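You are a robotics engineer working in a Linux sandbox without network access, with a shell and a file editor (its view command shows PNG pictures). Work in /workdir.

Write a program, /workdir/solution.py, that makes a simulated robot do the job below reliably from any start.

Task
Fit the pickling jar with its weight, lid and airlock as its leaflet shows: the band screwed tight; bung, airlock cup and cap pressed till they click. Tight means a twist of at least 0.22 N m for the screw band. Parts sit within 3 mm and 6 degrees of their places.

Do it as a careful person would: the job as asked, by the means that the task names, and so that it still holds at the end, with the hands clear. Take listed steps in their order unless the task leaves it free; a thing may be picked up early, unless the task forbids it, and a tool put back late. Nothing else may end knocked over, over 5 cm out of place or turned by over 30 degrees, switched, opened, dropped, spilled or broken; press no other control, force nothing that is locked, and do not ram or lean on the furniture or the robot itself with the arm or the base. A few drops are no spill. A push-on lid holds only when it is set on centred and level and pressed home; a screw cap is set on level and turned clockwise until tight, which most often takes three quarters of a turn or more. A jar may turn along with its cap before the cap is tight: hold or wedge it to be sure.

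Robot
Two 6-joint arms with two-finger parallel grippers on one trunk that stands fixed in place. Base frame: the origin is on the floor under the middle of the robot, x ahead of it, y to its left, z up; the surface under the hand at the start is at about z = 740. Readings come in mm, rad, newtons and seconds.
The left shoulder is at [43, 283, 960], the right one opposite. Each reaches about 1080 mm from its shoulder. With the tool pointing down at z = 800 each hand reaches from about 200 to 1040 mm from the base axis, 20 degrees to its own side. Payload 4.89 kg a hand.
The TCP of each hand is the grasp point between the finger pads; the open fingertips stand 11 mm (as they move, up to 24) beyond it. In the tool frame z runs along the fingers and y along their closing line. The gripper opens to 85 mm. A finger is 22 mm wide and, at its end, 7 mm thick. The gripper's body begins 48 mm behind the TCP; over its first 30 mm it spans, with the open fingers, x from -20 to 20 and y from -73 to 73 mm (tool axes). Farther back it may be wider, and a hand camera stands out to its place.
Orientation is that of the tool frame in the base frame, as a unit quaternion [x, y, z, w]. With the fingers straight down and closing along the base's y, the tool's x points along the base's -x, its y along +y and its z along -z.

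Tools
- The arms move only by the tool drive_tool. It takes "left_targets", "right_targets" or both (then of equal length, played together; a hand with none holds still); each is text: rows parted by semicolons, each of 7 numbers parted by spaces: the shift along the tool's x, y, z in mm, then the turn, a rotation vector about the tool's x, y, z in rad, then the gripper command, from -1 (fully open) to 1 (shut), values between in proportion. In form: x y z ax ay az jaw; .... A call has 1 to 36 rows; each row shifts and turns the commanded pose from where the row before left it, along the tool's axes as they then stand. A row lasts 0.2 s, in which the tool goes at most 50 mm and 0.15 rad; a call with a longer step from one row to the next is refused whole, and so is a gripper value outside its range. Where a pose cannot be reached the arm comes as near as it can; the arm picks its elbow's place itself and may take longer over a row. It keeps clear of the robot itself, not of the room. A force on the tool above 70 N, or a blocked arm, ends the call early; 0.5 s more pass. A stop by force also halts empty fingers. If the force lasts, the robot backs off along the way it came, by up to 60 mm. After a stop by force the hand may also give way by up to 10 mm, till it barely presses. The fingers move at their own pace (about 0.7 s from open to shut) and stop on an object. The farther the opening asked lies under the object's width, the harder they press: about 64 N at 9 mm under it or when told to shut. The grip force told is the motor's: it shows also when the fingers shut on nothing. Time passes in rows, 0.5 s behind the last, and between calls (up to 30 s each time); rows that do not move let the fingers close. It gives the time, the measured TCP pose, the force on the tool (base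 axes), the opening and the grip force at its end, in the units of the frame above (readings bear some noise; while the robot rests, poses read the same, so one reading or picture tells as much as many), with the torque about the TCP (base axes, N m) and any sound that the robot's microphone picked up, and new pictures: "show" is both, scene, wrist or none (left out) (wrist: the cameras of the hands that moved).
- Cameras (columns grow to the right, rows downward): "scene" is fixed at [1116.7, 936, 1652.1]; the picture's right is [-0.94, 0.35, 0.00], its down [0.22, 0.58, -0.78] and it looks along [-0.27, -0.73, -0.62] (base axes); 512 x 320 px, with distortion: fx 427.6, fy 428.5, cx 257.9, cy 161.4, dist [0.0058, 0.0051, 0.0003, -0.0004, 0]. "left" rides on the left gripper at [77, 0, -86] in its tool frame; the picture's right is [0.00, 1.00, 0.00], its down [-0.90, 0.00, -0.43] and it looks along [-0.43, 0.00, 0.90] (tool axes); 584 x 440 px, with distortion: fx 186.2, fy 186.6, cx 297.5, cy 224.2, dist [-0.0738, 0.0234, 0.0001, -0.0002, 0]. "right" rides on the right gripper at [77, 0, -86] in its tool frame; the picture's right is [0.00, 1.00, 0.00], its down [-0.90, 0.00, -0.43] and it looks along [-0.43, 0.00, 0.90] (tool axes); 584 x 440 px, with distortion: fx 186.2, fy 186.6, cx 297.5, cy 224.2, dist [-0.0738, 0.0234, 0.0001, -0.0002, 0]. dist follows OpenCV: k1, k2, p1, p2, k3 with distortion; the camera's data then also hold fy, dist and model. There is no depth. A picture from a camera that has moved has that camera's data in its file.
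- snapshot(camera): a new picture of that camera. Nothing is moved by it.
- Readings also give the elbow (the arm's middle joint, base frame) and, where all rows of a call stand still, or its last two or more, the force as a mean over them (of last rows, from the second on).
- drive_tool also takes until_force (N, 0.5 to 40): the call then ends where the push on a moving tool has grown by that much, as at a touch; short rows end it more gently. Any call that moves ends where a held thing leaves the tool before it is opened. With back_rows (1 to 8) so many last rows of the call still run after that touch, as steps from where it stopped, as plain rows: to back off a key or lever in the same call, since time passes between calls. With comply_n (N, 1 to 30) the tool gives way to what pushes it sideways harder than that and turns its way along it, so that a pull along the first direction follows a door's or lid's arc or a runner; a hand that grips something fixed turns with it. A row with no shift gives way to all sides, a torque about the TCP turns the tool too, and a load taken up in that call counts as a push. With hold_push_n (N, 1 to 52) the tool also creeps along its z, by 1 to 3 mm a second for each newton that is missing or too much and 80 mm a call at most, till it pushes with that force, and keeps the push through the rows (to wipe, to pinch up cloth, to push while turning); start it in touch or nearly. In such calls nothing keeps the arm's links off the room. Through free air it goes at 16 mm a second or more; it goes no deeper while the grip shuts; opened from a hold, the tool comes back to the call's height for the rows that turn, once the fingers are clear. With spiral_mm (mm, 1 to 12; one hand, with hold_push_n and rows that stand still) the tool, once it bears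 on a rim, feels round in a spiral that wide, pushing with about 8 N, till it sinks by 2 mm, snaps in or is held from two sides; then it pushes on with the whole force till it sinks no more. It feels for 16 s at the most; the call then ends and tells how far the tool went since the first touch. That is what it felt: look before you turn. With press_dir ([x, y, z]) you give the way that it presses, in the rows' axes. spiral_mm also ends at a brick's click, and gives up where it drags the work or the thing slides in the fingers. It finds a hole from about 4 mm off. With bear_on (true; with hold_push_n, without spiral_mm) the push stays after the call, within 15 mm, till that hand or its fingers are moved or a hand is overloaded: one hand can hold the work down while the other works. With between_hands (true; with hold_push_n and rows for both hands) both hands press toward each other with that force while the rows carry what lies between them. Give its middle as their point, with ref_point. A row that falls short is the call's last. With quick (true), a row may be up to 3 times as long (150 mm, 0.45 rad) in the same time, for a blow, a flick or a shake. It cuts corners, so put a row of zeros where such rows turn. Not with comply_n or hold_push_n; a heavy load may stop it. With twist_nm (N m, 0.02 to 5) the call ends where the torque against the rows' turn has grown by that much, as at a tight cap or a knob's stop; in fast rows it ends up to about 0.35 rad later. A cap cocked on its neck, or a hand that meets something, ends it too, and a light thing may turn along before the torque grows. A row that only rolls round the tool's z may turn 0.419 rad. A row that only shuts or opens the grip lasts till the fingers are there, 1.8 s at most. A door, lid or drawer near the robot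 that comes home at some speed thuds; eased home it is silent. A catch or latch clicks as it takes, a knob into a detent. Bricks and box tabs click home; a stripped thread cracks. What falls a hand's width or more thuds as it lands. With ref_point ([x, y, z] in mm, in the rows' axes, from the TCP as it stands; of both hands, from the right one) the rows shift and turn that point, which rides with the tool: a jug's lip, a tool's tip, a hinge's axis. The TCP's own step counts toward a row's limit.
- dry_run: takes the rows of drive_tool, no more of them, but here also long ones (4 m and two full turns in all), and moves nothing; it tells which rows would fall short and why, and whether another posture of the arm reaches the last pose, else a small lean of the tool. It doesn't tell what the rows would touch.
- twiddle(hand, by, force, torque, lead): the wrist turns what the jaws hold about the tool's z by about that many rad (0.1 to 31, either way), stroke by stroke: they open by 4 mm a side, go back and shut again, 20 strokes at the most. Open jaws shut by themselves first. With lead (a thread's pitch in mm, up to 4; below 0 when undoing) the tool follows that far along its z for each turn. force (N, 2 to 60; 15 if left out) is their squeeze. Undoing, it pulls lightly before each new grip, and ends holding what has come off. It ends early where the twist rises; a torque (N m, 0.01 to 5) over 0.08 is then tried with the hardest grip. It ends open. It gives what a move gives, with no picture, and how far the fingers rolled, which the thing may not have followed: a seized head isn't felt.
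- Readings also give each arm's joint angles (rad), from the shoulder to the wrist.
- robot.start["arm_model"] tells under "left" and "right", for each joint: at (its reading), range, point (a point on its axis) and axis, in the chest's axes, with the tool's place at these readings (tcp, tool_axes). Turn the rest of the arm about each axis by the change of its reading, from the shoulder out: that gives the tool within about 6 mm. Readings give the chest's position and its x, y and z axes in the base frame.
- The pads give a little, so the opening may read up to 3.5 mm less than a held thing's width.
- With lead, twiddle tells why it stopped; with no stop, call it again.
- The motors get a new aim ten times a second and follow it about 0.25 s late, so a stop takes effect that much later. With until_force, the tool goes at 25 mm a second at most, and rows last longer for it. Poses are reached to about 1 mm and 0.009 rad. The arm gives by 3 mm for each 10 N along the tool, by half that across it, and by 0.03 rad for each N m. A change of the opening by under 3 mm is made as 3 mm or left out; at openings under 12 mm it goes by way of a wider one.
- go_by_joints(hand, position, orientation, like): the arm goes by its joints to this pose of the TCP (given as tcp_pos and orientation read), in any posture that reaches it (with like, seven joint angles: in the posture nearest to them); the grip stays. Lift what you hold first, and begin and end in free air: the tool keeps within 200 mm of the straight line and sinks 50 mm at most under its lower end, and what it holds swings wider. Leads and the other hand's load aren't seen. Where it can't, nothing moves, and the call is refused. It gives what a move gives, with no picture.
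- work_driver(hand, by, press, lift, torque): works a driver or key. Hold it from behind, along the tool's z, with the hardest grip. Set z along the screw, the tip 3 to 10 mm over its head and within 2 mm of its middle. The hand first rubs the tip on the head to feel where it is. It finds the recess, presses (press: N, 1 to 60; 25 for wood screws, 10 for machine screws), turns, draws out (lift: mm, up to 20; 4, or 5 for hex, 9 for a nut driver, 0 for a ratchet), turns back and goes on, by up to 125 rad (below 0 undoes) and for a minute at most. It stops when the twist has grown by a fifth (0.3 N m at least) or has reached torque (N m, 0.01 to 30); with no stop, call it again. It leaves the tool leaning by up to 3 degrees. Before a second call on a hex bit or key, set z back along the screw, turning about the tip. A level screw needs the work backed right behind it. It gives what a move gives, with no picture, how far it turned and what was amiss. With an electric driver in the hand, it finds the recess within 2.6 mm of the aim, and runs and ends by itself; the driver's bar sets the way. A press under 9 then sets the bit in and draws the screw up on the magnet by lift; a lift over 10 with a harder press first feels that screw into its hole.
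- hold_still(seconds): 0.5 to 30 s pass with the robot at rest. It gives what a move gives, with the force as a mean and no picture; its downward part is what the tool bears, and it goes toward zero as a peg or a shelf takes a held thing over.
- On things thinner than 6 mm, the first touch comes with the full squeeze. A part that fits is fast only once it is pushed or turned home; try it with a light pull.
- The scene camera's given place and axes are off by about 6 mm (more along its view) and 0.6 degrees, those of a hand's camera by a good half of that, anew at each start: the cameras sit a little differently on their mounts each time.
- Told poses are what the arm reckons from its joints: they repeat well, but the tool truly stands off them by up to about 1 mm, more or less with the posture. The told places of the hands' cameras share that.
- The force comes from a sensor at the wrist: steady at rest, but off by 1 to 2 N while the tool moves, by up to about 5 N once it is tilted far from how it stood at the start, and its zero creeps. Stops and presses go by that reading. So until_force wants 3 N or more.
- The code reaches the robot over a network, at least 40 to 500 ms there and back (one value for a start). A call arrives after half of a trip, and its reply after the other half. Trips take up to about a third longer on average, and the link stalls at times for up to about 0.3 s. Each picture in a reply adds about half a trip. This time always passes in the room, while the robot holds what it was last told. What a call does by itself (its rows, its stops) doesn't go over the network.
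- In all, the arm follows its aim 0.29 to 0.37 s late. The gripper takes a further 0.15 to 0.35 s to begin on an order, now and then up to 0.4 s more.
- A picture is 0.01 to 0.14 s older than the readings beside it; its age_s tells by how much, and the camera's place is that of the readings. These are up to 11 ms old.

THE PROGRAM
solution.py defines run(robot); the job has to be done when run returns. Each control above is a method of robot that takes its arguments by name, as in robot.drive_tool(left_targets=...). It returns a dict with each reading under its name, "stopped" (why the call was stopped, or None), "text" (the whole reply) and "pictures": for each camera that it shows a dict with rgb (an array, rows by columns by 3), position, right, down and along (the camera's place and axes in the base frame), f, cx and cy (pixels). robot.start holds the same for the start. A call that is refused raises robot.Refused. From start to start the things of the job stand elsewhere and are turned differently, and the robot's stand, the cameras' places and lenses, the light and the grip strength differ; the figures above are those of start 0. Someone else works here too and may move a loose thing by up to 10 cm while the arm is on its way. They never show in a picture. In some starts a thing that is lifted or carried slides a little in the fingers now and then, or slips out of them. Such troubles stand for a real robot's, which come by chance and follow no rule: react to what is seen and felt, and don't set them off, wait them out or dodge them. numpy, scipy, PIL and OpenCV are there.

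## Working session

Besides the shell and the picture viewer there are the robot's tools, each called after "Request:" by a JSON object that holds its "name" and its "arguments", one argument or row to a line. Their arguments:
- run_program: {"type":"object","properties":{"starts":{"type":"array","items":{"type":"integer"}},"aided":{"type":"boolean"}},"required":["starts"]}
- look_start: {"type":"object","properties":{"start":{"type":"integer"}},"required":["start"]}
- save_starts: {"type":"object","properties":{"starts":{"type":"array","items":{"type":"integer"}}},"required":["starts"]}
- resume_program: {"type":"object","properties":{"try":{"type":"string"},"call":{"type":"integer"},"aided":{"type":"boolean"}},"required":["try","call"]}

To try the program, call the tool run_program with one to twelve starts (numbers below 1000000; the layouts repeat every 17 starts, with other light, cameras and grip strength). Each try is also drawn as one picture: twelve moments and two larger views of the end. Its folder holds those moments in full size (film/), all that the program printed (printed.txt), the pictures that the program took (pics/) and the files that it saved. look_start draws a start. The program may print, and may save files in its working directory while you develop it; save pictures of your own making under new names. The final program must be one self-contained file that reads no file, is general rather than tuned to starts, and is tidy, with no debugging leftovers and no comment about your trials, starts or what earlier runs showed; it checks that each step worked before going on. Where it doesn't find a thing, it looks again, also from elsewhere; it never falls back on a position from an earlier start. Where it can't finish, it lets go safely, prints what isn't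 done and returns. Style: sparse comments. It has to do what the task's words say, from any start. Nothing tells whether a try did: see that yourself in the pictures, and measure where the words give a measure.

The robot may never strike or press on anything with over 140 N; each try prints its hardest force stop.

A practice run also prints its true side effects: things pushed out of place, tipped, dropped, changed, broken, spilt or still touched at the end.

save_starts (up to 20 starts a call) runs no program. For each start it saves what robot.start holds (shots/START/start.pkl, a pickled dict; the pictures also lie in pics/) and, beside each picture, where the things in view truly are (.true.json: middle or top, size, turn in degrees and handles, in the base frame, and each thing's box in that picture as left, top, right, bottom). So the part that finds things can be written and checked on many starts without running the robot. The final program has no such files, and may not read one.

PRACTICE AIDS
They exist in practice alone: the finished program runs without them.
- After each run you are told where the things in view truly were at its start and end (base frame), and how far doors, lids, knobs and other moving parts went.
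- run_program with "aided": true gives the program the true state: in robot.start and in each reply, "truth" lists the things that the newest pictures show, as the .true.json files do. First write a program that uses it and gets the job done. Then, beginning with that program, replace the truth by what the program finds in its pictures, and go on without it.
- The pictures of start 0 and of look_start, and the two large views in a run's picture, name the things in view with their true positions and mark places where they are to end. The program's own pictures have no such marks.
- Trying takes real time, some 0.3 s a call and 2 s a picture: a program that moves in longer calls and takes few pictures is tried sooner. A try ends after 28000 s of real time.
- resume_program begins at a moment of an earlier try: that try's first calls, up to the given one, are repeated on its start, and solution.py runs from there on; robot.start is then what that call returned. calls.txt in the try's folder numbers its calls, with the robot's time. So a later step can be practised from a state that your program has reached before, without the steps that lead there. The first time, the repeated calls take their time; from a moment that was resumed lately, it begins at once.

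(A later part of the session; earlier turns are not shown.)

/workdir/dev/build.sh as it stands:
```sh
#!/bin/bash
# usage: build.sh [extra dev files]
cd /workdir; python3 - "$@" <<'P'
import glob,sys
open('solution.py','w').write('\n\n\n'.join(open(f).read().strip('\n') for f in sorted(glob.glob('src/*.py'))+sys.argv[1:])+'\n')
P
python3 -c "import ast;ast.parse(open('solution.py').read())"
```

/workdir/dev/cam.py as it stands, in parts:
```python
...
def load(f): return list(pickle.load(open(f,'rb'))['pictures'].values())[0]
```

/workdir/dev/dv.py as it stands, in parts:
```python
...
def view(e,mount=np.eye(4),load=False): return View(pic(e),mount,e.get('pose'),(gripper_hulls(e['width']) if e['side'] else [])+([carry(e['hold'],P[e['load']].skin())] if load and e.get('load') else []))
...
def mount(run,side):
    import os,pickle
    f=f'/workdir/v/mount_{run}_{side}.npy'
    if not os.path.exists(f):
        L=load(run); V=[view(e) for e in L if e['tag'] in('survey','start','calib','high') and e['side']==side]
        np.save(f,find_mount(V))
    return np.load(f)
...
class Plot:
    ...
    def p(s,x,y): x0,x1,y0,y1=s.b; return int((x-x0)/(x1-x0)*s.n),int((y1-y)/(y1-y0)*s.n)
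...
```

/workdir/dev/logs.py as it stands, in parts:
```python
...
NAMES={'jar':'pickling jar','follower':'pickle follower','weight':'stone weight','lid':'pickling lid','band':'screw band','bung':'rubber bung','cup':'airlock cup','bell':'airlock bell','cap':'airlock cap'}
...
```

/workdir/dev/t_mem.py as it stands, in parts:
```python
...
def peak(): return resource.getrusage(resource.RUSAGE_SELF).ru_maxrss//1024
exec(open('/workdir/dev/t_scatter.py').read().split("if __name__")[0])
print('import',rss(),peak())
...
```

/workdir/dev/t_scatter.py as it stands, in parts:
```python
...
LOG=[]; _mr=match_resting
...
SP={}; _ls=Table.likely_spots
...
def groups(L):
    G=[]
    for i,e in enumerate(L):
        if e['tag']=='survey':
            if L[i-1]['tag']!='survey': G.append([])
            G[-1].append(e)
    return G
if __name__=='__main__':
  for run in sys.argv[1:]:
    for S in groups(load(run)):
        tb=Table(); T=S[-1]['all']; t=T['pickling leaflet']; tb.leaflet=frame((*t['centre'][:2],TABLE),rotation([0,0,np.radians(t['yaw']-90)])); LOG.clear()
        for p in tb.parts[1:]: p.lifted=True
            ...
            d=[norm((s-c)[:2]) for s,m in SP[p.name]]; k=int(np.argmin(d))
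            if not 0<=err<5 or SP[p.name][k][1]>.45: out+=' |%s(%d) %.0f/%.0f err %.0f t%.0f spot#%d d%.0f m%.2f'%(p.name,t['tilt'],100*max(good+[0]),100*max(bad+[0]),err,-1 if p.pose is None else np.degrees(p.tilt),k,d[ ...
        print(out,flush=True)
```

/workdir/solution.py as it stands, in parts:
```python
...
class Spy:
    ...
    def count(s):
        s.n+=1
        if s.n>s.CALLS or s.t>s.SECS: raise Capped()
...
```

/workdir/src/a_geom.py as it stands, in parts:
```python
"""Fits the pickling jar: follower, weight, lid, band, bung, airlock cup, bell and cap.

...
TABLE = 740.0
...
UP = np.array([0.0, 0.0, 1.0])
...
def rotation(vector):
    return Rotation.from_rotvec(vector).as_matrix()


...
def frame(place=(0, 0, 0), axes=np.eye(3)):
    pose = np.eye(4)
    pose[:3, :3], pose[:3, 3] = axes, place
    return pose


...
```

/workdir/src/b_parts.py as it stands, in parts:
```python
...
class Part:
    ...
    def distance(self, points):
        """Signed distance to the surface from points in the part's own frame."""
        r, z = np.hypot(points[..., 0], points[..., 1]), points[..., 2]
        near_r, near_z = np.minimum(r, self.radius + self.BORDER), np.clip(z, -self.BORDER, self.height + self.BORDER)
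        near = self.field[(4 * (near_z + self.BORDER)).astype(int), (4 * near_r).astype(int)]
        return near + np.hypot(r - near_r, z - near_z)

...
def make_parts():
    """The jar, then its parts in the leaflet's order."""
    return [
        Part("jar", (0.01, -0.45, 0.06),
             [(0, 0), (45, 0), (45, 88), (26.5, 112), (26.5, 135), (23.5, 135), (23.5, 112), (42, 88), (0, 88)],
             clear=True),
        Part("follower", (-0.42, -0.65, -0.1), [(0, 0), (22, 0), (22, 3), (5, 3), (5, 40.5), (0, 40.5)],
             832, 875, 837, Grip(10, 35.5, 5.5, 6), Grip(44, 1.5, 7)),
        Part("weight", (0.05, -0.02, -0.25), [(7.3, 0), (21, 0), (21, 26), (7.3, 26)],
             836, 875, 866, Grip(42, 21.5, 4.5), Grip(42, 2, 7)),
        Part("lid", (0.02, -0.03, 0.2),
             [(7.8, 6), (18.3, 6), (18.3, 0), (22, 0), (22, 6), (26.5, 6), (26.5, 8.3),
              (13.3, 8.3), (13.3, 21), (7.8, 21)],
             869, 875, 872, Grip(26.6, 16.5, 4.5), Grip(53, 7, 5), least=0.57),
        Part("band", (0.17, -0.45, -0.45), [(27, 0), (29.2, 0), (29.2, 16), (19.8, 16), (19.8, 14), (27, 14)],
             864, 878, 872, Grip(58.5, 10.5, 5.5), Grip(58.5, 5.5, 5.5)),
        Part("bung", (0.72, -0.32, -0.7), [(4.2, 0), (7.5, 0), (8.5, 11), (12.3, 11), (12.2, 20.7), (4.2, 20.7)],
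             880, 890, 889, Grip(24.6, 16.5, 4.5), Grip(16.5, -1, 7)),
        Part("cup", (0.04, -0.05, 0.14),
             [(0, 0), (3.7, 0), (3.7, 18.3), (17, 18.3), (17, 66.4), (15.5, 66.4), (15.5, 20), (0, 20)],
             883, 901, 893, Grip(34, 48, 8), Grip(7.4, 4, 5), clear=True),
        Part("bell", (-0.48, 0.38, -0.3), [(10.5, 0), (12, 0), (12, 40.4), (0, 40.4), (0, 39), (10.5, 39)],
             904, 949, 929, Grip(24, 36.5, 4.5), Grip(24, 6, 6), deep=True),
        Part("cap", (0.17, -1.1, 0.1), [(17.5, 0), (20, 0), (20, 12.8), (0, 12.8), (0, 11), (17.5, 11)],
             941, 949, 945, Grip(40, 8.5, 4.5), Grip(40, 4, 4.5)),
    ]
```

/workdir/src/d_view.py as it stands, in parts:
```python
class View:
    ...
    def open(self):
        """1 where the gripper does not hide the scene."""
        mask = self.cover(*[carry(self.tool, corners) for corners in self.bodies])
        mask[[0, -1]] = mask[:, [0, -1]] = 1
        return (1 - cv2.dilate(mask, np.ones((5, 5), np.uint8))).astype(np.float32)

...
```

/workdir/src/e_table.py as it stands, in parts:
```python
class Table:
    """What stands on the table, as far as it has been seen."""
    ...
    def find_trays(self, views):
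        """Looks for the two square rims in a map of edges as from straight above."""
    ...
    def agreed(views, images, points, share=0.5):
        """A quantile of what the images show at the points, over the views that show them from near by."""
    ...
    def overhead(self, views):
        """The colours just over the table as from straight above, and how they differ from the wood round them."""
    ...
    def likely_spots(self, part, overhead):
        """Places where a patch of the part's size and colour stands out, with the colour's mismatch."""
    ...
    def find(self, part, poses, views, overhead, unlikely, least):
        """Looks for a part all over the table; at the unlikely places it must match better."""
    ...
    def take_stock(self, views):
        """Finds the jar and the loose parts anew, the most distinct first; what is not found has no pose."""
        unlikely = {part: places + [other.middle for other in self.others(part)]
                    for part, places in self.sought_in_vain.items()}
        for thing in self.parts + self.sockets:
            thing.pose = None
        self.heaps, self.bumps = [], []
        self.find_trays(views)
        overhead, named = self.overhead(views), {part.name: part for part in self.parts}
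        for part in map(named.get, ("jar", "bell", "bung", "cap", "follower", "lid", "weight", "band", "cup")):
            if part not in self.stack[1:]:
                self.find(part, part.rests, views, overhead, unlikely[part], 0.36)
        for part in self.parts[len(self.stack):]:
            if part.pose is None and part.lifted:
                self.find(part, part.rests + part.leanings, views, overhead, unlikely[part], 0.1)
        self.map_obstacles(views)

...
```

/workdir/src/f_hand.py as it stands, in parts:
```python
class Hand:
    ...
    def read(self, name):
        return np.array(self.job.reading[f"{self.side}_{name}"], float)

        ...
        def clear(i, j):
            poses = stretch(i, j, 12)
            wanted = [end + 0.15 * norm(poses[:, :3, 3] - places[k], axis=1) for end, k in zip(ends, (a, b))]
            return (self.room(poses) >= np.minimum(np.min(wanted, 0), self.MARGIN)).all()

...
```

```bash
cd /workdir; for s in 566 568; do grep -n -E "Trying|FITTED|stock|mount" runs/024_start$s/log.txt | cut -c1-110 | head -38; echo; done
```

```text
29:   mount [-0.7  0.2 -0.3] [-5.   3.4 -7.2]
48:   mount [ 0.7 -1.3  0.4] [-3.9 -3.3 -5.4]
49:   stock jar [619.8 -12.  807.5] tilt 0 ERR [ 0.8 -0.   0.5] 0
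50:   stock follower [ 738.9 -166.3  766.2] tilt 0 ERR [-0.1 -0.3  0.2] 0
51:   stock weight [ 633.1 -373.3  753. ] tilt 0 ERR [ 0.1 -0.3  0. ] 0
52:   stock lid [ 636.9 -181.5  756.5] tilt 0 ERR [-0.1 -0.5  0.5] 0
53:   stock band [ 716.9 -277.2  754. ] tilt 0 ERR [-0.1 -0.2  0. ] 0
54:   stock bung [689.7 118.3 756.4] tilt 0 ERR [0.7 0.3 0.4] 0
55:   stock cup [621.2 203.7 779.2] tilt 0 ERR [0.2 0.7 0.2] 0
56:   stock bell [645.1 131.9 766.2] tilt 0 ERR [ 1.1 -0.1  0.2] 0
57:   stock cap [748.9 317.6 746.4] tilt 0 ERR [-0.1 -0.4  0.4] 0
78:Trying again: the follower has been moved.
86:Trying again: the follower is not where it was.
124:   stock jar None
125:   stock follower [ 702.1 -196.   766.2] tilt 0 ERR [ 0.1 -0.   0.2] 0
126:   stock weight [ 633.  -373.3  753. ] tilt 0 ERR [ 0.  -0.3  0. ] 0
127:   stock lid [ 636.6 -181.3  756.5] tilt 0 ERR [-0.4 -0.3  0.5] 0
128:   stock band [ 716.9 -277.3  754. ] tilt 0 ERR [-0.1 -0.3  0. ] 0
129:   stock bung [689.7 118.  756.4] tilt 0 ERR [0.7 0.  0.4] 0
130:   stock cup [620.8 203.6 779.2] tilt 0 ERR [-0.2  0.6  0.2] 0
131:   stock bell [644.9 132.  766.2] tilt 0 ERR [0.9 0.  0.2] 0
132:   stock cap [749.2 317.6 746.4] tilt 0 ERR [ 0.2 -0.4  0.4] 0
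133:Trying again: the jar is not in sight.
171:   stock jar [619.6 -11.7 807.5] tilt 0 ERR [0.6 0.3 0.5] 0
172:   stock follower [ 702.2 -196.2  766.2] tilt 0 ERR [ 0.2 -0.2  0.2] 0
173:   stock weight [ 633.1 -373.6  753. ] tilt 0 ERR [ 0.1 -0.6  0. ] 0
174:   stock lid [ 636.9 -181.5  756.5] tilt 0 ERR [-0.1 -0.5  0.5] 0
175:   stock band [ 717.  -277.3  754. ] tilt 0 ERR [ 0.  -0.3  0. ] 0
176:   stock bung [689.6 118.1 756.4] tilt 0 ERR [0.6 0.1 0.4] 0
177:   stock cup [620.6 203.6 779.2] tilt 0 ERR [-0.4  0.6  0.2] 0
178:   stock bell [645.1 131.9 766.2] tilt 0 ERR [ 1.1 -0.1  0.2] 0
179:   stock cap [748.9 317.4 746.4] tilt 0 ERR [-0.1 -0.6  0.4] 0
220:FITTED follower 353.5
301:FITTED weight 448.1
348:FITTED lid 500.5
439:FITTED band 627.4
507:FITTED bung 701.5
580:FITTED cup 786.2

29:   mount [ 0.3 -2.8  6. ] [-5.5  3.8 -3.9]
48:   mount [ 0.3 -0.3 -5.7] [-1.7  0.3 -1.4]
49:   stock jar [824.3   8.2 807.5] tilt 0 ERR [0.3 0.2 0.5] 0
50:   stock follower [ 867.4 -134.   766.2] tilt 0 ERR [ 0.4 -1.   0.2] 0
51:   stock weight [ 722.1 -334.6  753. ] tilt 0 ERR [ 0.1 -1.6  0. ] 0
52:   stock lid [ 773.2 -134.5  756.5] tilt 0 ERR [ 0.2 -1.5  0.5] 0
53:   stock band [ 797.  -217.1  754. ] tilt 0 ERR [-0.  -1.1  0. ] 0
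54:   stock bung [928.6 197.8 750.4] tilt 0 ERR [ 0.6 -1.2  0.4] 0
55:   stock cup [861.9 184.7 779.2] tilt 0 ERR [ 0.9 -0.3  0.2] 0
56:   stock bell [755.  251.4 766.2] tilt 0 ERR [ 1.  -1.6  0.2] 0
57:   stock cap [1081.1  249.4  746.4] tilt 0 ERR [ 1.1 -1.6  0.4] 0
70:Trying again: the follower is not where it was.
108:   stock jar None
109:   stock follower [ 866.2 -188.6  766.2] tilt 0 ERR [ 0.2 -1.6  0.2] 0
110:   stock weight [ 722.3 -334.4  753. ] tilt 0 ERR [ 0.3 -1.4  0. ] 0
111:   stock lid [ 773.3 -134.3  756.5] tilt 0 ERR [ 0.3 -1.3  0.5] 0
112:   stock band [ 797.2 -217.1  754. ] tilt 0 ERR [ 0.2 -1.1  0. ] 0
113:   stock bung [928.4 198.2 750.4] tilt 0 ERR [ 0.4 -0.8  0.4] 0
114:   stock cup [862.2 184.6 779.2] tilt 0 ERR [ 1.2 -0.4  0.2] 0
115:   stock bell [754.9 251.4 766.2] tilt 0 ERR [ 0.9 -1.6  0.2] 0
116:   stock cap [1082.6  248.9  746.4] tilt 0 ERR [ 2.6 -2.1  0.4] 0
117:Trying again: the jar is not in sight.
155:   stock jar [824.3   7.4 807.5] tilt 0 ERR [ 0.3 -0.6  0.5] 0
156:   stock follower [ 866.1 -188.8  766.2] tilt 0 ERR [ 0.1 -1.8  0.2] 0
157:   stock weight [ 722.  -334.7  753. ] tilt 0 ERR [-0.  -1.7  0. ] 0
158:   stock lid [ 773.2 -134.6  756.5] tilt 0 ERR [ 0.2 -1.6  0.5] 0
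159:   stock band [ 797.1 -217.3  754. ] tilt 0 ERR [ 0.1 -1.3  0. ] 0
160:   stock bung [928.5 197.6 750.4] tilt 0 ERR [ 0.5 -1.4  0.4] 0
161:   stock cup [861.7 184.2 779.2] tilt 0 ERR [ 0.7 -0.8  0.2] 0
162:   stock bell [755.2 251.2 766.2] tilt 0 ERR [ 1.2 -1.8  0.2] 0
163:   stock cap [1079.7  249.4  746.4] tilt 0 ERR [-0.3 -1.6  0.4] 0
199:FITTED follower 337.5
274:FITTED weight 435.3
321:FITTED lid 493.2
421:FITTED band 659.5
490:FITTED bung 750.0
570:FITTED cup 855.2
611:FITTED bell 911.9
```

```bash
cd /workdir; for r in runs/024_*; do echo $r; awk '/over bung/{f=1} f&&/(click_home|shift<set_on|bear)/{printf "%s %s %s%s%s %s| ", $7,$8,$11,$12,$13,$NF} f&&/inspect bung/{print $0; exit}' $r/log.txt | cut -c1-420; done; n=$(grep -n "cup does not go in" runs/024_start561/log.txt | cut -d: -f1); grep -n -E "cup" runs/024_start561/log.txt | cut -c1-130| sed -n '3,22p'
```

```text
runs/024_start561
922.2] F -0.90.9]T0.03 force| 922.2] F -0.74.8]T0.04 q-2.93| 922.2] F 9.3]T0.03w24.9/34 q-2.93| 920.9] F 11.2]T0.02w24.9/34 q-2.93| 920.8] F 16.7]T0.05w24.9/34 q-2.93| 917.6] F -0.915.4]T0.01 snap| 916.2] F -2.2.9]T0.03 q-2.93| 916.2] F -1.81.8]T0.01 q-2.93| 916.2] F -2.1-0.1]T0.02 q-2.93| P93 c341 670.6 l inspect bung ([834.0, -33.0, 891.0], 0, [880.0, 901.0]) 
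runs/024_start566
921.7] F 0.9]T0.00w24.3/34 forc| 921.7] F 4.9]T0.00w24.3/34 q0.62| 921.7] F 11.2]T0.01w24.3/35 q0.62| 919.3] F 12.7]T0.00w24.3/34 q0.62| 916.2] F 13.4]T0.00w24.3/34 snap| 916.2] F -0.91.5]T0.01 q0.62| P109 c369 678.5 r inspect bung ([620.0, -11.0, 891.0], 0, [880.0, 901.0]) 
runs/024_start567
923.3] F 1.4]T0.00w23.1/41 forc| 923.3] F 6.6]T0.00w23.1/41 q1.95| 923. ] -1.510.9]T-0.02 q1.95| 921.2] F 12.2]T0.01w23.1/41 q1.95| 919.9] F 17.]T0.01 q1.95| 916. ] 0.1-0.413.7] snap| 916. ] 0.6-0.22.7] q1.95| 916.1] F 1.]T-0.01 q1.95| P75 c295 448.4 r inspect bung ([653.0, -38.0, 891.0], 1, [880.0, 901.0]) 
runs/024_start568
924.3] F 0.8]T0.00w23.1/44 force| 924.3] F 5.8]T0.01w23.1/44 q0.16| 924. ] -0.110.7]T0.00 q0.16| 922.5] F 12.8]T0.01w23.1/44 q0.16| 919.7] F -1.213.5]T0.00 q0.16| 916.5] F 12.2]T0.00w23.1/45 snap| 916.5] F -1.84.5]T0.00 q0.16| 916.5] F 1.]T-0.01 q0.16| P106 c362 727.6 l inspect bung ([825.0, 7.0, 891.0], 0, [880.0, 901.0]) 
runs/024_start569
923.2] F 1.]T-0.01 force| 923.2] F 6.]T-0.01 q0.38| 923.2] F 11.5]T-0.01w23.1/58 q0.38| 922.9] F 16.5]T-0.01w23.1/58 q0.38| 920.8] F 1.117.1]T-0.01 q0.38| 920.8] F 24.3]T0.00w23.1/58 q0.38| 920.7] F 29.6]T0.01w23.1/58 q0.38| 920.6] F 33.]T0.01 q0.38| 916.1] F 0.431.2]T0.02 snap| 916.2] F -1.63.3]T0.01 q0.38| 916.5] F -1.41.9]T0.02 q0.38| 916.5] F -1.7-0.5]T0.01 q0.38| P73 c283 431.3 l inspect bung ([732.0, 9.0, 891.0
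runs/024_start573
923.9] F 0.5]T-0.01w23.2/81 force| 923.9] F 5.5]T0.00w23.2/81 q-1.29| 923.8] F 11.1]T0.00w23.2/80 q-1.29| 922.4] F 14.1]T-0.01w23.2/81 q-1.29| 922.3] F 20.4]T-0.01w23.2/81 q-1.29| 920.4] F 21.4]T0.01w23.2/80 q-1.29| 919.9] F 25.6]T0.00w23.2/81 q-1.29| 919.9] F 31.2]T0.02w23.2/81 q-1.29| 919.9] F 36.5]T0.02w23.2/81 q-1.29| 919.8] F 41.]T0.01 q-1.29| 915.4] F 38.7]T0.01w23.2/81 snap| 915.4] F -1.66.4]T-0.01 q-1.29| 915
runs/024_start574
921.1] F 0.1]T0.03w23.2/36 force| 921.1] F 5.5]T0.01w23.2/36 q-1.19| 921.1] F 11.4]T0.03w23.2/36 q-1.19| 921. ] -1.14.2]T0.03 q-1.19| 917.4] F 13.4]T0.02w23.2/36 q-1.19| 915.9] F 16.3]T0.03w23.2/36 snap| 915.9] F 3.7]T0.03w23.2/36 q-1.19| 915.9] F -2.72.1]T0.04 q-1.19| P76 c305 500.3 l inspect bung ([743.0, -2.0, 890.0], 0, [880.0, 901.0]) 
runs/024_start576
924.6] F 1.8]T0.03w23.2/49 force| 924.6] F 7.1]T0.03w23.2/50 q-0.36| 924.4] F 12.8]T0.03w23.2/49 q-0.36| 923.] F 15.5]T0.02w23.2/50 q-0.36| 920.9] F 15.3]T0.02w23.2/50 q-0.36| 920.9] F 21.8]T0.05w23.2/50 q-0.36| 920.8] F 28.]T0.02 q-0.36| 916.8] F 2.26.2]T0.04 snap| 917. ] 3.4-2.12.1] q-0.36| 917. ] 3.4-1.80.2] q-0.36| P72 c278 446.4 l inspect bung ([683.0, 64.0, 891.0], 0, [880.0, 901.0]) 
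473:P99 c362 720.7 l inspect cup ([745.0, 214.0, 763.0], 90, [743.0, 783.0]) 
475:P100 c364 726.2 l inspect cup ([745.0, 214.0, 763.0], 90, [743.0, 783.0]) 
476:   M measure cup 0.72 [744.9 215.6 760.8] tilt 89 ERR [-0.1  1.6 -2.2] -1
477:   insp 2 cup [744.9 215.6 763. ] tilt 90 ERR [-0.1  1.6  0. ] -0 mz -5.2
482:P101 c367 732.8 l approach cup ([745.0, 214.0, 763.0], 90, [743.0, 783.0]) 
483:   M confirm cup 0.74 [744.3 215.1 763. ] tilt 90 ERR [-0.7  1.1  0. ] -0
490:P102 c374 744.0 l held cup ([746.0, 215.0, 763.0], 90, [742.0, 783.0]) 
491:   M confirm cup 0.75 [745.  215.6 763. ] tilt 90 ERR [-1.   0.6  0. ] -0
501:P105 c382 760.0 l over cup ([835.0, -33.0, 947.0], 3, [913.0, 981.0]) 
507:P106 c387 767.0 l over cup ([834.0, -33.0, 947.0], 3, [913.0, 981.0]) 
514:P107 c393 775.2 l over cup ([835.0, -35.0, 947.0], 4, [913.0, 981.0]) 
522:P108 c400 784.5 l over cup ([835.0, -32.0, 947.0], 3, [913.0, 981.0]) 
527:P109 c404 790.2 l over cup ([834.0, -34.0, 947.0], 3, [913.0, 981.0]) 
533:P110 c409 797.2 l over cup ([836.0, -35.0, 947.0], 3, [913.0, 981.0]) 
541:P111 c416 806.6 l over cup ([834.0, -32.0, 947.0], 3, [913.0, 981.0]) 
547:P112 c421 813.5 l over cup ([835.0, -37.0, 946.0], 3, [912.0, 980.0]) 
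552:P113 c425 819.1 l over cup ([838.0, -35.0, 947.0], 3, [913.0, 980.0]) 
560:P114 c432 828.3 l over cup ([835.0, -34.0, 946.0], 3, [912.0, 980.0]) 
565:P115 c436 834.0 l over cup ([836.0, -37.0, 947.0], 3, [913.0, 981.0]) 
573:P116 c443 843.3 l over cup ([837.0, -33.0, 946.0], 3, [912.0, 980.0]) 
```

```bash
cd /workdir; export OMP_NUM_THREADS=1 OPENBLAS_NUM_THREADS=1; cat > dev/t_jar.py <<'P'
exec(open('/workdir/dev/t_scatter.py').read().split("if __name__")[0])
for run in sys.argv[1:]:
    try: G=groups(load(run))
    except Exception as e: continue
    for k,S in enumerate(G):
        tb=Table(); T=S[-1]['all']; t=T['pickling leaflet']; tb.leaflet=frame((*t['centre'][:2],TABLE),rotation([0,0,np.radians(t['yaw']-90)])); LOG.clear()
        V=[view(e,e['mount'] if k else mount(run,e['side'])) for e in S]; tb.find_trays(V); o=tb.overhead(V); p=tb.jar
        tb.find(p,p.rests,V,o,[],.36); c=T['pickling jar']['centre']
        print(run[-3:],k,len(S),'err %.0f'%(-1 if p.pose is None else norm(p.middle-c)),'spots',' '.join('%.0f/%.2f'%(norm((s-c)[:2]),m) for s,m in SP['jar'][:5]),'| fits',' '.join('%.2f@%.0f'%(l[1],norm(l[2]-c)) for l in LOG[:5]),flush=True)
P
python3 dev/t_jar.py 024_start566 024_start568 024_start561 & python3 dev/t_jar.py 023_start54{4,5,6,7,8} > v/j.txt; wait; cat v/j.txt
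```

```text
566 0 16 err 1 spots 199/0.03 203/0.13 393/0.21 438/0.18 31/0.24 | fits 0.14@210 0.14@210 0.16@446 0.14@428 0.60@3
566 1 32 err 1 spots 220/0.06 212/0.07 384/0.21 441/0.15 153/0.27 | fits 0.15@263 0.14@271 0.13@440 0.15@416 0.11@164
568 0 16 err 1 spots 160/0.03 139/0.07 470/0.15 410/0.16 19/0.18 | fits 0.14@216 0.10@160 0.11@453 0.11@428 0.59@1
568 1 32 err 1 spots 224/0.06 186/0.09 197/0.09 470/0.14 410/0.16 | fits 0.13@204 0.10@204 0.08@242 0.22@458 0.13@400
561 0 16 err 1 spots 14/0.08 159/0.07 172/0.07 474/0.17 397/0.22 | fits 0.59@2 0.12@215 0.10@149
561 1 16 err 1 spots 31/0.12 398/0.19 471/0.17 392/0.22 158/0.30 | fits 0.57@1 0.17@471 0.11@523
544 0 16 err 1 spots 12/0.03 162/0.15 130/0.15 354/0.25 458/0.16 | fits 0.64@2
544 1 16 err 1 spots 21/0.01 40/0.01 71/0.20 351/0.26 78/0.13 | fits 0.63@2
544 2 16 err 1 spots 14/0.07 458/0.17 378/0.24 385/0.18 272/0.19 | fits 0.69@1
544 3 16 err 1 spots 10/0.04 458/0.16 380/0.17 280/0.22 238/0.31 | fits 0.56@1
545 0 16 err 1 spots 180/0.05 42/0.15 142/0.25 401/0.18 303/0.29 | fits 0.10@224 0.61@3
545 1 16 err 1 spots 28/0.08 152/0.26 401/0.18 124/0.30 478/0.15 | fits 0.57@3
545 2 16 err 1 spots 23/0.14 398/0.19 116/0.28 97/0.31 471/0.16 | fits 0.52@2 0.24@440 0.12@143 0.14@427 0.12@363
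546 0 16 err 1 spots 189/0.07 179/0.06 149/0.09 21/0.04 39/0.03 | fits 0.12@226 0.14@228 0.14@214 0.59@1 0.59@1
546 1 16 err 1 spots 16/0.07 386/0.17 175/0.32 256/0.32 134/0.25 | fits 0.53@0 0.14@417
546 2 16 err 1 spots 15/0.07 386/0.21 259/0.30 205/0.32 428/0.23 | fits 0.56@8
546 3 16 err 1 spots 13/0.08 386/0.20 421/0.23 275/0.25 184/0.34 | fits 0.55@8
546 4 16 err 1 spots 10/0.06 59/0.18 52/0.19 386/0.17 275/0.25 | fits 0.50@0 0.48@3 0.51@0 0.14@418 0.08@261
546 5 16 err 1 spots 13/0.06 54/0.16 386/0.21 425/0.23 272/0.25 | fits 0.53@8 0.54@8 0.22@432
546 6 16 err 1 spots 11/0.06 53/0.18 386/0.18 428/0.22 78/0.26 | fits 0.53@8 0.53@8 0.18@444
547 0 16 err 1 spots 161/0.05 189/0.08 21/0.14 477/0.19 406/0.15 | fits 0.15@167 0.16@237 0.66@1
547 1 16 err 1 spots 168/0.07 186/0.07 197/0.07 35/0.11 474/0.17 | fits 0.14@184 0.12@185 0.15@246 0.62@1 0.15@589
547 2 16 err 1 spots 16/0.07 402/0.23 473/0.22 450/0.09 50/0.27 | fits 0.53@2 0.15@434 0.10@570 0.14@622 0.14@623
548 0 16 err 1 spots 7/0.02 179/0.08 187/0.11 435/0.17 407/0.18 | fits 0.62@2
548 1 16 err 1 spots 11/0.04 432/0.16 400/0.16 111/0.16 363/0.23 | fits 0.57@2
548 2 16 err 1 spots 6/0.01 435/0.15 410/0.20 357/0.23 359/0.24 | fits 0.69@1
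548 3 16 err 1 spots 5/0.06 435/0.17 407/0.18 361/0.23 240/0.27 | fits 0.51@1 0.08@431 0.14@419 0.12@418 0.06@576
548 4 16 err 2 spots 3/0.06 435/0.17 403/0.15 308/0.21 290/0.19 | fits 0.45@2 0.14@438 0.13@393 0.11@260 0.18@315
548 5 16 err 2 spots 8/0.03 435/0.15 314/0.22 407/0.20 360/0.23 | fits 0.51@2 0.16@437 0.17@334 0.14@405 0.16@331
548 6 16 err 1 spots 9/0.04 454/0.17 427/0.18 327/0.23 381/0.23 | fits 0.48@1 0.09@452 0.14@438 0.10@278 0.13@438
```

```bash
cd /workdir; export OMP_NUM_THREADS=1 OPENBLAS_NUM_THREADS=1; cat > dev/t_jar2.py <<'P'
exec(open('/workdir/dev/t_scatter.py').read().split("if __name__")[0])
ims=[]
for run in ('024_start566','024_start568'):
    S=groups(load(run))[1][:16]
    tb=Table(); T=S[-1]['all']; t=T['pickling leaflet']; tb.leaflet=frame((*t['centre'][:2],TABLE),rotation([0,0,np.radians(t['yaw']-90)])); LOG.clear()
    V=[view(e,e['mount']) for e in S]; tb.find_trays(V); o=tb.overhead(V); p=tb.jar
    tb.find(p,p.rests,V,o,[],.36); c=T['pickling jar']['centre']
    print(run[-3:],'spots',' '.join('%.0f/%.2f'%(norm((s-c)[:2]),m) for s,m in SP['jar']),'| fits',' '.join('%.2f@%.0f'%(l[1],norm(l[2]-c)) for l in LOG))
    im=tb.agreed(V,[np.float32(v.rgb) for v in V],tb.GRID+(TABLE+18)*UP).clip(0,255).astype(np.uint8).copy()
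    cell=lambda q: (int((q[1]+690)/3),int((q[0]-450)/3))
    for s,m in SP['jar']: cv2.circle(im,cell(s),3,(255,0,255),-1)
    cv2.circle(im,cell(c),15,(255,0,0),1); ims.append(cv2.resize(im[:220,50:410],None,fx=1.6,fy=1.6))
    i,j=cell(c); print(o[0][j-8:j+9:4,i-8:i+9:4].reshape(-1,3).mean(0))
cv2.imwrite('/workdir/v/j.png',np.hstack(ims)[...,::-1])
P
python3 dev/t_jar2.py
```

```text
566 spots 217/0.05 189/0.05 215/0.07 438/0.15 399/0.21 375/0.25 120/0.27 153/0.27 | fits 0.14@256 0.13@225 0.13@261 0.15@441 0.13@440 0.13@358 0.09@152 0.11@157
[ 0.06 -0.77  0.03]
568 spots 225/0.08 189/0.08 182/0.08 470/0.14 407/0.14 539/0.13 368/0.28 363/0.29 | fits 0.17@233 0.07@232 0.16@223 0.16@467 0.10@353 0.16@590 0.09@382 0.12@381
[ 0.09 -0.79 -0.09]
```

View /workdir/v/j.png

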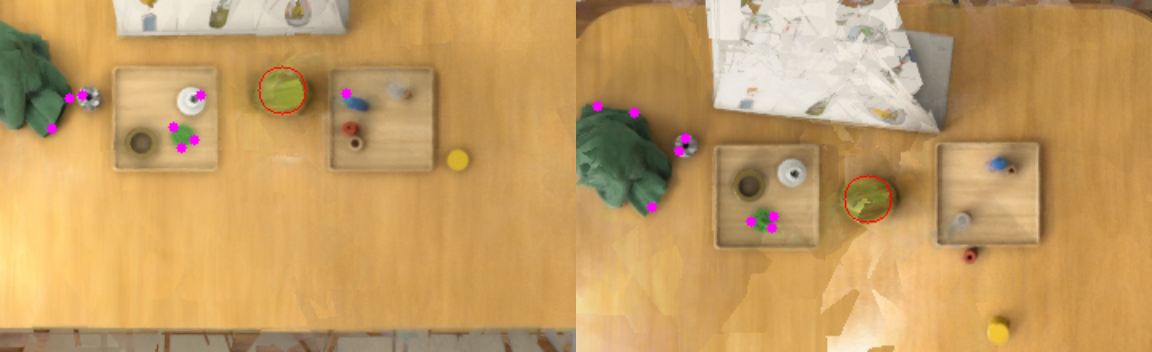

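```bash
cd /workdir; export OMP_NUM_THREADS=1 OPENBLAS_NUM_THREADS=1; cat > dev/t_col.py <<'P'
exec(open('/workdir/dev/t_scatter.py').read().split("if __name__")[0])
import pickle
out=[]
for run in sys.argv[2:]:
    try: G=groups(load(run))
    except Exception as e: continue
    G=[g[i:i+16] for g in G for i in range(0,len(g),16) if len(g[i:i+16])>10]
    for k,S in enumerate(G[:4]):
        tb=Table(); T=S[-1]['all']; t=T['pickling leaflet']; tb.leaflet=frame((*t['centre'][:2],TABLE),rotation([0,0,np.radians(t['yaw']-90)]))
        V=[view(e,e['mount'] if k else mount(run,e['side'])) for e in S]; o=tb.overhead(V)
        out.append((run,k,T,[np.float16(x) for x in o],tb.leaflet))
pickle.dump(out,open(sys.argv[1],'wb'))
P
R=($(ls -d runs/02[1-4]_*/log.pkl runs/01[6-9]_*/log.pkl 2>/dev/null | cut -d/ -f2)); n=${#R[@]}; echo $n; h=$((n/2)); python3 dev/t_col.py v/o1.pkl ${R[@]:0:$h} 2>&1 | tail -3 & python3 dev/t_col.py v/o2.pkl ${R[@]:$h} 2>&1 | tail -3; wait; ls -la v/o?.pkl
```

```text
28
-rw-r--r-- 1 agent agent 42953192 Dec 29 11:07 v/o1.pkl
-rw-r--r-- 1 agent agent 47109635 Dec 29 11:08 v/o2.pkl
```

```bash
cd /workdir; export OMP_NUM_THREADS=1 OPENBLAS_NUM_THREADS=1; cat > dev/t_col2.py <<'P'
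exec(open('/workdir/dev/dv.py').read())
D=pickle.load(open('v/o1.pkl','rb'))+pickle.load(open('v/o2.pkl','rb')); print(len(D))
tb=Table()
def cell(c): return int(round((c[0]-450)/3)),int(round((c[1]+690)/3))
if __name__=='__main__':
  for p in tb.parts:
    C=[];R=[]
    for run,k,T,o,lf in D:
        t=T.get(NAMES[p.name]); c=t['centre']
        if (p.name!='jar' and c[2]>800) or c[0]<460 or c[0]>1190 or c[2]<730: continue
        o=[np.float32(x) for x in o]
        blur=np.array([1,1,0])*min(p.radius,36)/2.2/3; col=ndimage.gaussian_filter(o[0],blur); C.append(col[cell(c)])
        tb=Table(); tb.leaflet=lf; s=tb.likely_spots(p,o); d=[norm((a-c)[:2]) for a,m in s]; reach=2.4*int(3+p.radius**2/100)
        R.append(next((i for i,x in enumerate(d) if x<reach+2),9))
    C=np.array(C); print(p.name,len(C),'model',p.colour,'q',*np.quantile(C,[.03,.5,.97],axis=0).T,'ranks',np.bincount(R,minlength=10))
P
python3 dev/t_col2.py
```

```text
65
jar 65 model (0.01, -0.45, 0.06) q [-0.03  0.04  0.1 ] [-0.76 -0.5  -0.37] [-0.13  0.08  0.3 ] ranks [44  6  5  4  2  1  0  0  0  3]
follower 45 model (-0.42, -0.65, -0.1) q [-0.42 -0.35 -0.02] [-0.69 -0.65 -0.44] [-0.34 -0.13  0.02] ranks [40  0  1  0  2  0  0  1  0  1]
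weight 49 model (0.05, -0.02, -0.25) q [-0.04  0.04  0.11] [-0.14 -0.04 -0.  ] [-0.35 -0.22 -0.1 ] ranks [23  9 15  0  0  2  0  0  0  0]
lid 51 model (0.02, -0.03, 0.2) q [-0.06  0.03  0.15] [-0.19 -0.06 -0.01] [-0.08  0.11  0.2 ] ranks [44  2  1  1  1  0  1  0  0  1]
band 52 model (0.17, -0.45, -0.45) q [0.08 0.18 0.24] [-0.55 -0.38 -0.24] [-0.74 -0.54 -0.34] ranks [42  8  2  0  0  0  0  0  0  0]
bung 52 model (0.72, -0.32, -0.7) q [0.59 0.71 0.77] [-0.4  -0.33 -0.24] [-0.85 -0.73 -0.54] ranks [52  0  0  0  0  0  0  0  0  0]
cup 57 model (0.04, -0.05, 0.14) q [0.   0.05 0.1 ] [-0.13 -0.07  0.  ] [-0.01  0.13  0.33] ranks [15  8 15  8  4  0  2  1  0  4]
bell 63 model (-0.48, 0.38, -0.3) q [-0.48 -0.32 -0.2 ] [0.21 0.3  0.38] [-0.53 -0.31 -0.12] ranks [59  0  0  0  0  0  0  0  0  4]
cap 65 model (0.17, -1.1, 0.1) q [0.07 0.19 0.24] [-1.15 -1.04 -0.64] [-0.11  0.13  0.2 ] ranks [60  0  0  0  0  0  0  0  0  5]
```

```bash
cd /workdir; export OMP_NUM_THREADS=1 OPENBLAS_NUM_THREADS=1; cat > dev/t_col3.py <<'P'
__name__='x'; exec(open('/workdir/dev/t_col2.py').read())
def ranks(p,colour,size,cap=.25,w=(1.5,1,.5),tol=0):
    R=[]
    for (run,k,T,o,lf),(col,con) in zip(D,B):
        c=T[NAMES[p.name]]['centre']
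        if (p.name!='jar' and c[2]>800) or c[0]<460 or c[0]>1190 or c[2]<730: continue
        mis=norm((col-colour)*w,axis=-1); merit=np.minimum(norm(con*[1,1,.5],axis=-1),cap)-np.maximum(mis,tol)
        merit-=0.0015*np.maximum(abs(tb.GRID[...,:2]-[800,0])-[230,430],0).sum(-1)
        pk=merit==ndimage.maximum_filter(merit,size); s=tb.GRID[pk][np.argsort(-merit[pk])]; tb.leaflet=lf; s=s[tb.distance(s+758*UP)>5][:20]
        d=norm((s-c)[:,:2],axis=1); reach=2.4*int(3+p.radius**2/100); R.append(next((i for i,x in enumerate(d) if x<reach-3*(p.name=='jar')+2),20))
    return np.bincount(R)
p=tb.jar; blur=np.array([1,1,0])*36/2.2/3
B=[[ndimage.gaussian_filter(np.float32(x),blur) for x in d[3]] for d in D]
for colour in ((.01,-.45,.06),(.04,-.55,.06),(.04,-.62,.06)):
  for size in (7,25):
    for cap in (.25,.4):
        print(colour,size,cap,ranks(p,colour,size,cap),flush=True)
print(ranks(p,(.04,-.55,.06),25,.25,(1.5,.5,.5)),ranks(p,(.04,-.55,.06),25,.4,(1.5,.5,.5)))
P
python3 dev/t_col3.py
```

```text
65
(0.01, -0.45, 0.06) 7 0.25 [44  6  5  4  2  1  0  0  1  2]
(0.01, -0.45, 0.06) 7 0.4 [44  7  4  4  2  1  0  0  0  2  1]
(0.01, -0.45, 0.06) 25 0.25 [44 13  2  3  1  2]
(0.01, -0.45, 0.06) 25 0.4 [44 12  3  3  1  0  1  1]
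(0.04, -0.55, 0.06) 7 0.25 [54  4  4  2  1]
(0.04, -0.55, 0.06) 7 0.4 [53  9  3]
(0.04, -0.55, 0.06) 25 0.25 [54  8  3]
(0.04, -0.55, 0.06) 25 0.4 [53  9  3]
(0.04, -0.62, 0.06) 7 0.25 [58  4  3]
(0.04, -0.62, 0.06) 7 0.4 [52 11  2]
(0.04, -0.62, 0.06) 25 0.25 [58  7]
(0.04, -0.62, 0.06) 25 0.4 [52 11  2]
[59  5  1] [56  6  3]
```

```bash
cd /workdir; export OMP_NUM_THREADS=1 OPENBLAS_NUM_THREADS=1; sed -i 's/Part("jar", (0.01, -0.45, 0.06)/Part("jar", (0.04, -0.58, 0.06)/' src/b_parts.py; python3 - <<'P'
s=open('/workdir/dev/t_jar.py').read()
s=s.replace("    for k,S in enumerate(G):","    G=[g[i:i+16] for g in G for i in range(0,len(g),16) if len(g[i:i+16])>10]\n    for k,S in enumerate(G[:4]):")
s=s[:s.index("        print(run")]+"        i=int(np.argmin([norm(l[2]-c)-20*l[1] for l in LOG])); print('%s.%d e%.0f #%d %.2f'%(run[-3:],k,-1 if p.pose is None else norm(p.middle-c),i,LOG[i][1]-SP['jar'][i][1]/2),end=' | ',flush=True)\n"
open('/workdir/dev/t_jar.py','w').write(s)
P
R=($(ls -d runs/02[1-4]_*/log.pkl runs/01[6-9]_*/log.pkl 2>/dev/null | cut -d/ -f2)); h=14; python3 dev/t_jar.py ${R[@]:0:$h} > v/j1.txt 2>&1 & python3 dev/t_jar.py ${R[@]:$h} > v/j2.txt 2>&1; wait; cat v/j1.txt v/j2.txt
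```

```text
313.0 e1 #0 0.58 | 306.0 e1 #0 0.69 | 306.1 e2 #0 0.66 | 409.0 e1 #0 0.63 | 418.0 e1 #0 0.66 | 529.0 e1 #0 0.60 | 529.1 e2 #0 0.53 | 530.0 e1 #0 0.56 | 530.1 e1 #0 0.67 | 533.0 e1 #0 0.57 | 533.1 e2 #1 0.59 | 534.0 e1 #2 0.53 | 534.1 e1 #0 0.63 | 537.0 e1 #0 0.57 | 537.1 e1 #0 0.68 | 540.0 e1 #0 0.58 | 540.1 e1 #0 0.67 | 544.0 e1 #0 0.60 | 544.1 e1 #0 0.59 | 544.2 e1 #0 0.67 | 544.3 e1 #0 0.57 | 545.0 e1 #1 0.59 | 545.1 e1 #0 0.55 | 545.2 e1 #0 0.50 | 546.0 e1 #0 0.59 | 546.1 e1 #0 0.52 | 546.2 e1 #0 0.54 | 546.3 e1 #0 0.54 | 547.0 e1 #0 0.64 | 547.1 e1 #0 0.57 | 547.2 e1 #0 0.48 | 548.0 e1 #0 0.61 | 548.1 e1 #0 0.55 | 548.2 e1 #0 0.64 | 548.3 e1 #0 0.49 | 553.0 e1 #2 0.67 | 553.1 e1 #1 0.61 | 553.2 e1 #1 0.70 | 553.3 e1 #1 0.40 | 554.0 e1 #0 0.66 | 554.1 e1 #0 0.62 | 554.2 e1 #0 0.48 | 555.0 e1 #0 0.66 | 555.1 e1 #0 0.49 | 555.2 e1 #0 0.47 | 558.0 e1 #0 0.62 | 558.1 e1 #0 0.57 | 558.2 e1 #0 0.50 | 558.3 e2 #0 0.49 | 560.0 e1 #0 0.63 | 560.1 e1 #2 0.62 | 560.2 e1 #0 0.49 | 561.0 e1 #0 0.55 | 561.1 e1 #0 0.54 | 566.0 e1 #1 0.55 | 566.1 e1 #0 0.60 | 566.2 e1 #0 0.58 | 567.0 e1 #2 0.64 | 568.0 e1 #0 0.55 | 568.1 e1 #3 0.53 | 568.2 e1 #0 0.58 | 569.0 e1 #4 0.59 | 573.0 e1 #0 0.65 | 574.0 e1 #0 0.64 | 576.0 e1 #0 0.60 | 
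```

```bash
cd /workdir; export OMP_NUM_THREADS=1 OPENBLAS_NUM_THREADS=1; python3 - <<'P'
f='src/e_table.py'; s=open(f).read()
a="self.find(part, part.rests, views, overhead, unlikely[part], 0.36)"; assert s.count(a)==1
open(f,'w').write(s.replace(a,"self.find(part, part.rests, views, overhead, unlikely[part], 0.29 if part is self.jar else 0.36)"))
P
dev/build.sh; wc -l solution.py; awk 'length>120' solution.py | wc -l; python3 -m pyflakes solution.py 2>&1 | head; grep -n "#" solution.py | cut -c1-140; grep -n -E "open\(|pickle\.|truth|print\(" solution.py; cp solution.py dev/v1_solution.py; free -m
```

```text
1535 solution.py
0
python3.13: No module named pyflakes
103:    slack: float = 11  # how much wider they open
122:    colour: tuple  # as in View.colours, the brightness relative to the wood's
123:    outline: list  # half a section, anticlockwise, as (radius, height)
124:    seat: float = TABLE  # height of the foot when fitted
125:    entry: float = TABLE  # height of the foot where it first meets the part below
126:    entered: float = TABLE  # a foot lower than this has found its way in
128:    foot_grip: Grip = None  # for turning it over
130:    deep: bool = False  # its mouth, at the foot, looks dark
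131:    least: float = 0.42  # the agreement with close views at which it counts as seen
133:    lifted: bool = False  # it may since have fallen, any way up
147:        self.centre = np.average(heights, weights=radii) / 4 - self.BORDER  # the height of the centre of mass
620:    TRAY = 100  # half its width
1242:            return 0  # it hardly shows against some backgrounds, so touch has to tell
1374:            self.click_home(hand)  # standing loose, it tips easily
360:    def open(self):
1514:                print(f"Trying again: {trouble}.")
1526:        print("The jar is fitted.")
1529:        print(f"Stopped: {trouble}. Not fitted: {missing}.")
               total        used        free      shared  buff/cache   available
Mem:            3984         365        2262          13        1588        3619
Swap:              0           0           0
```

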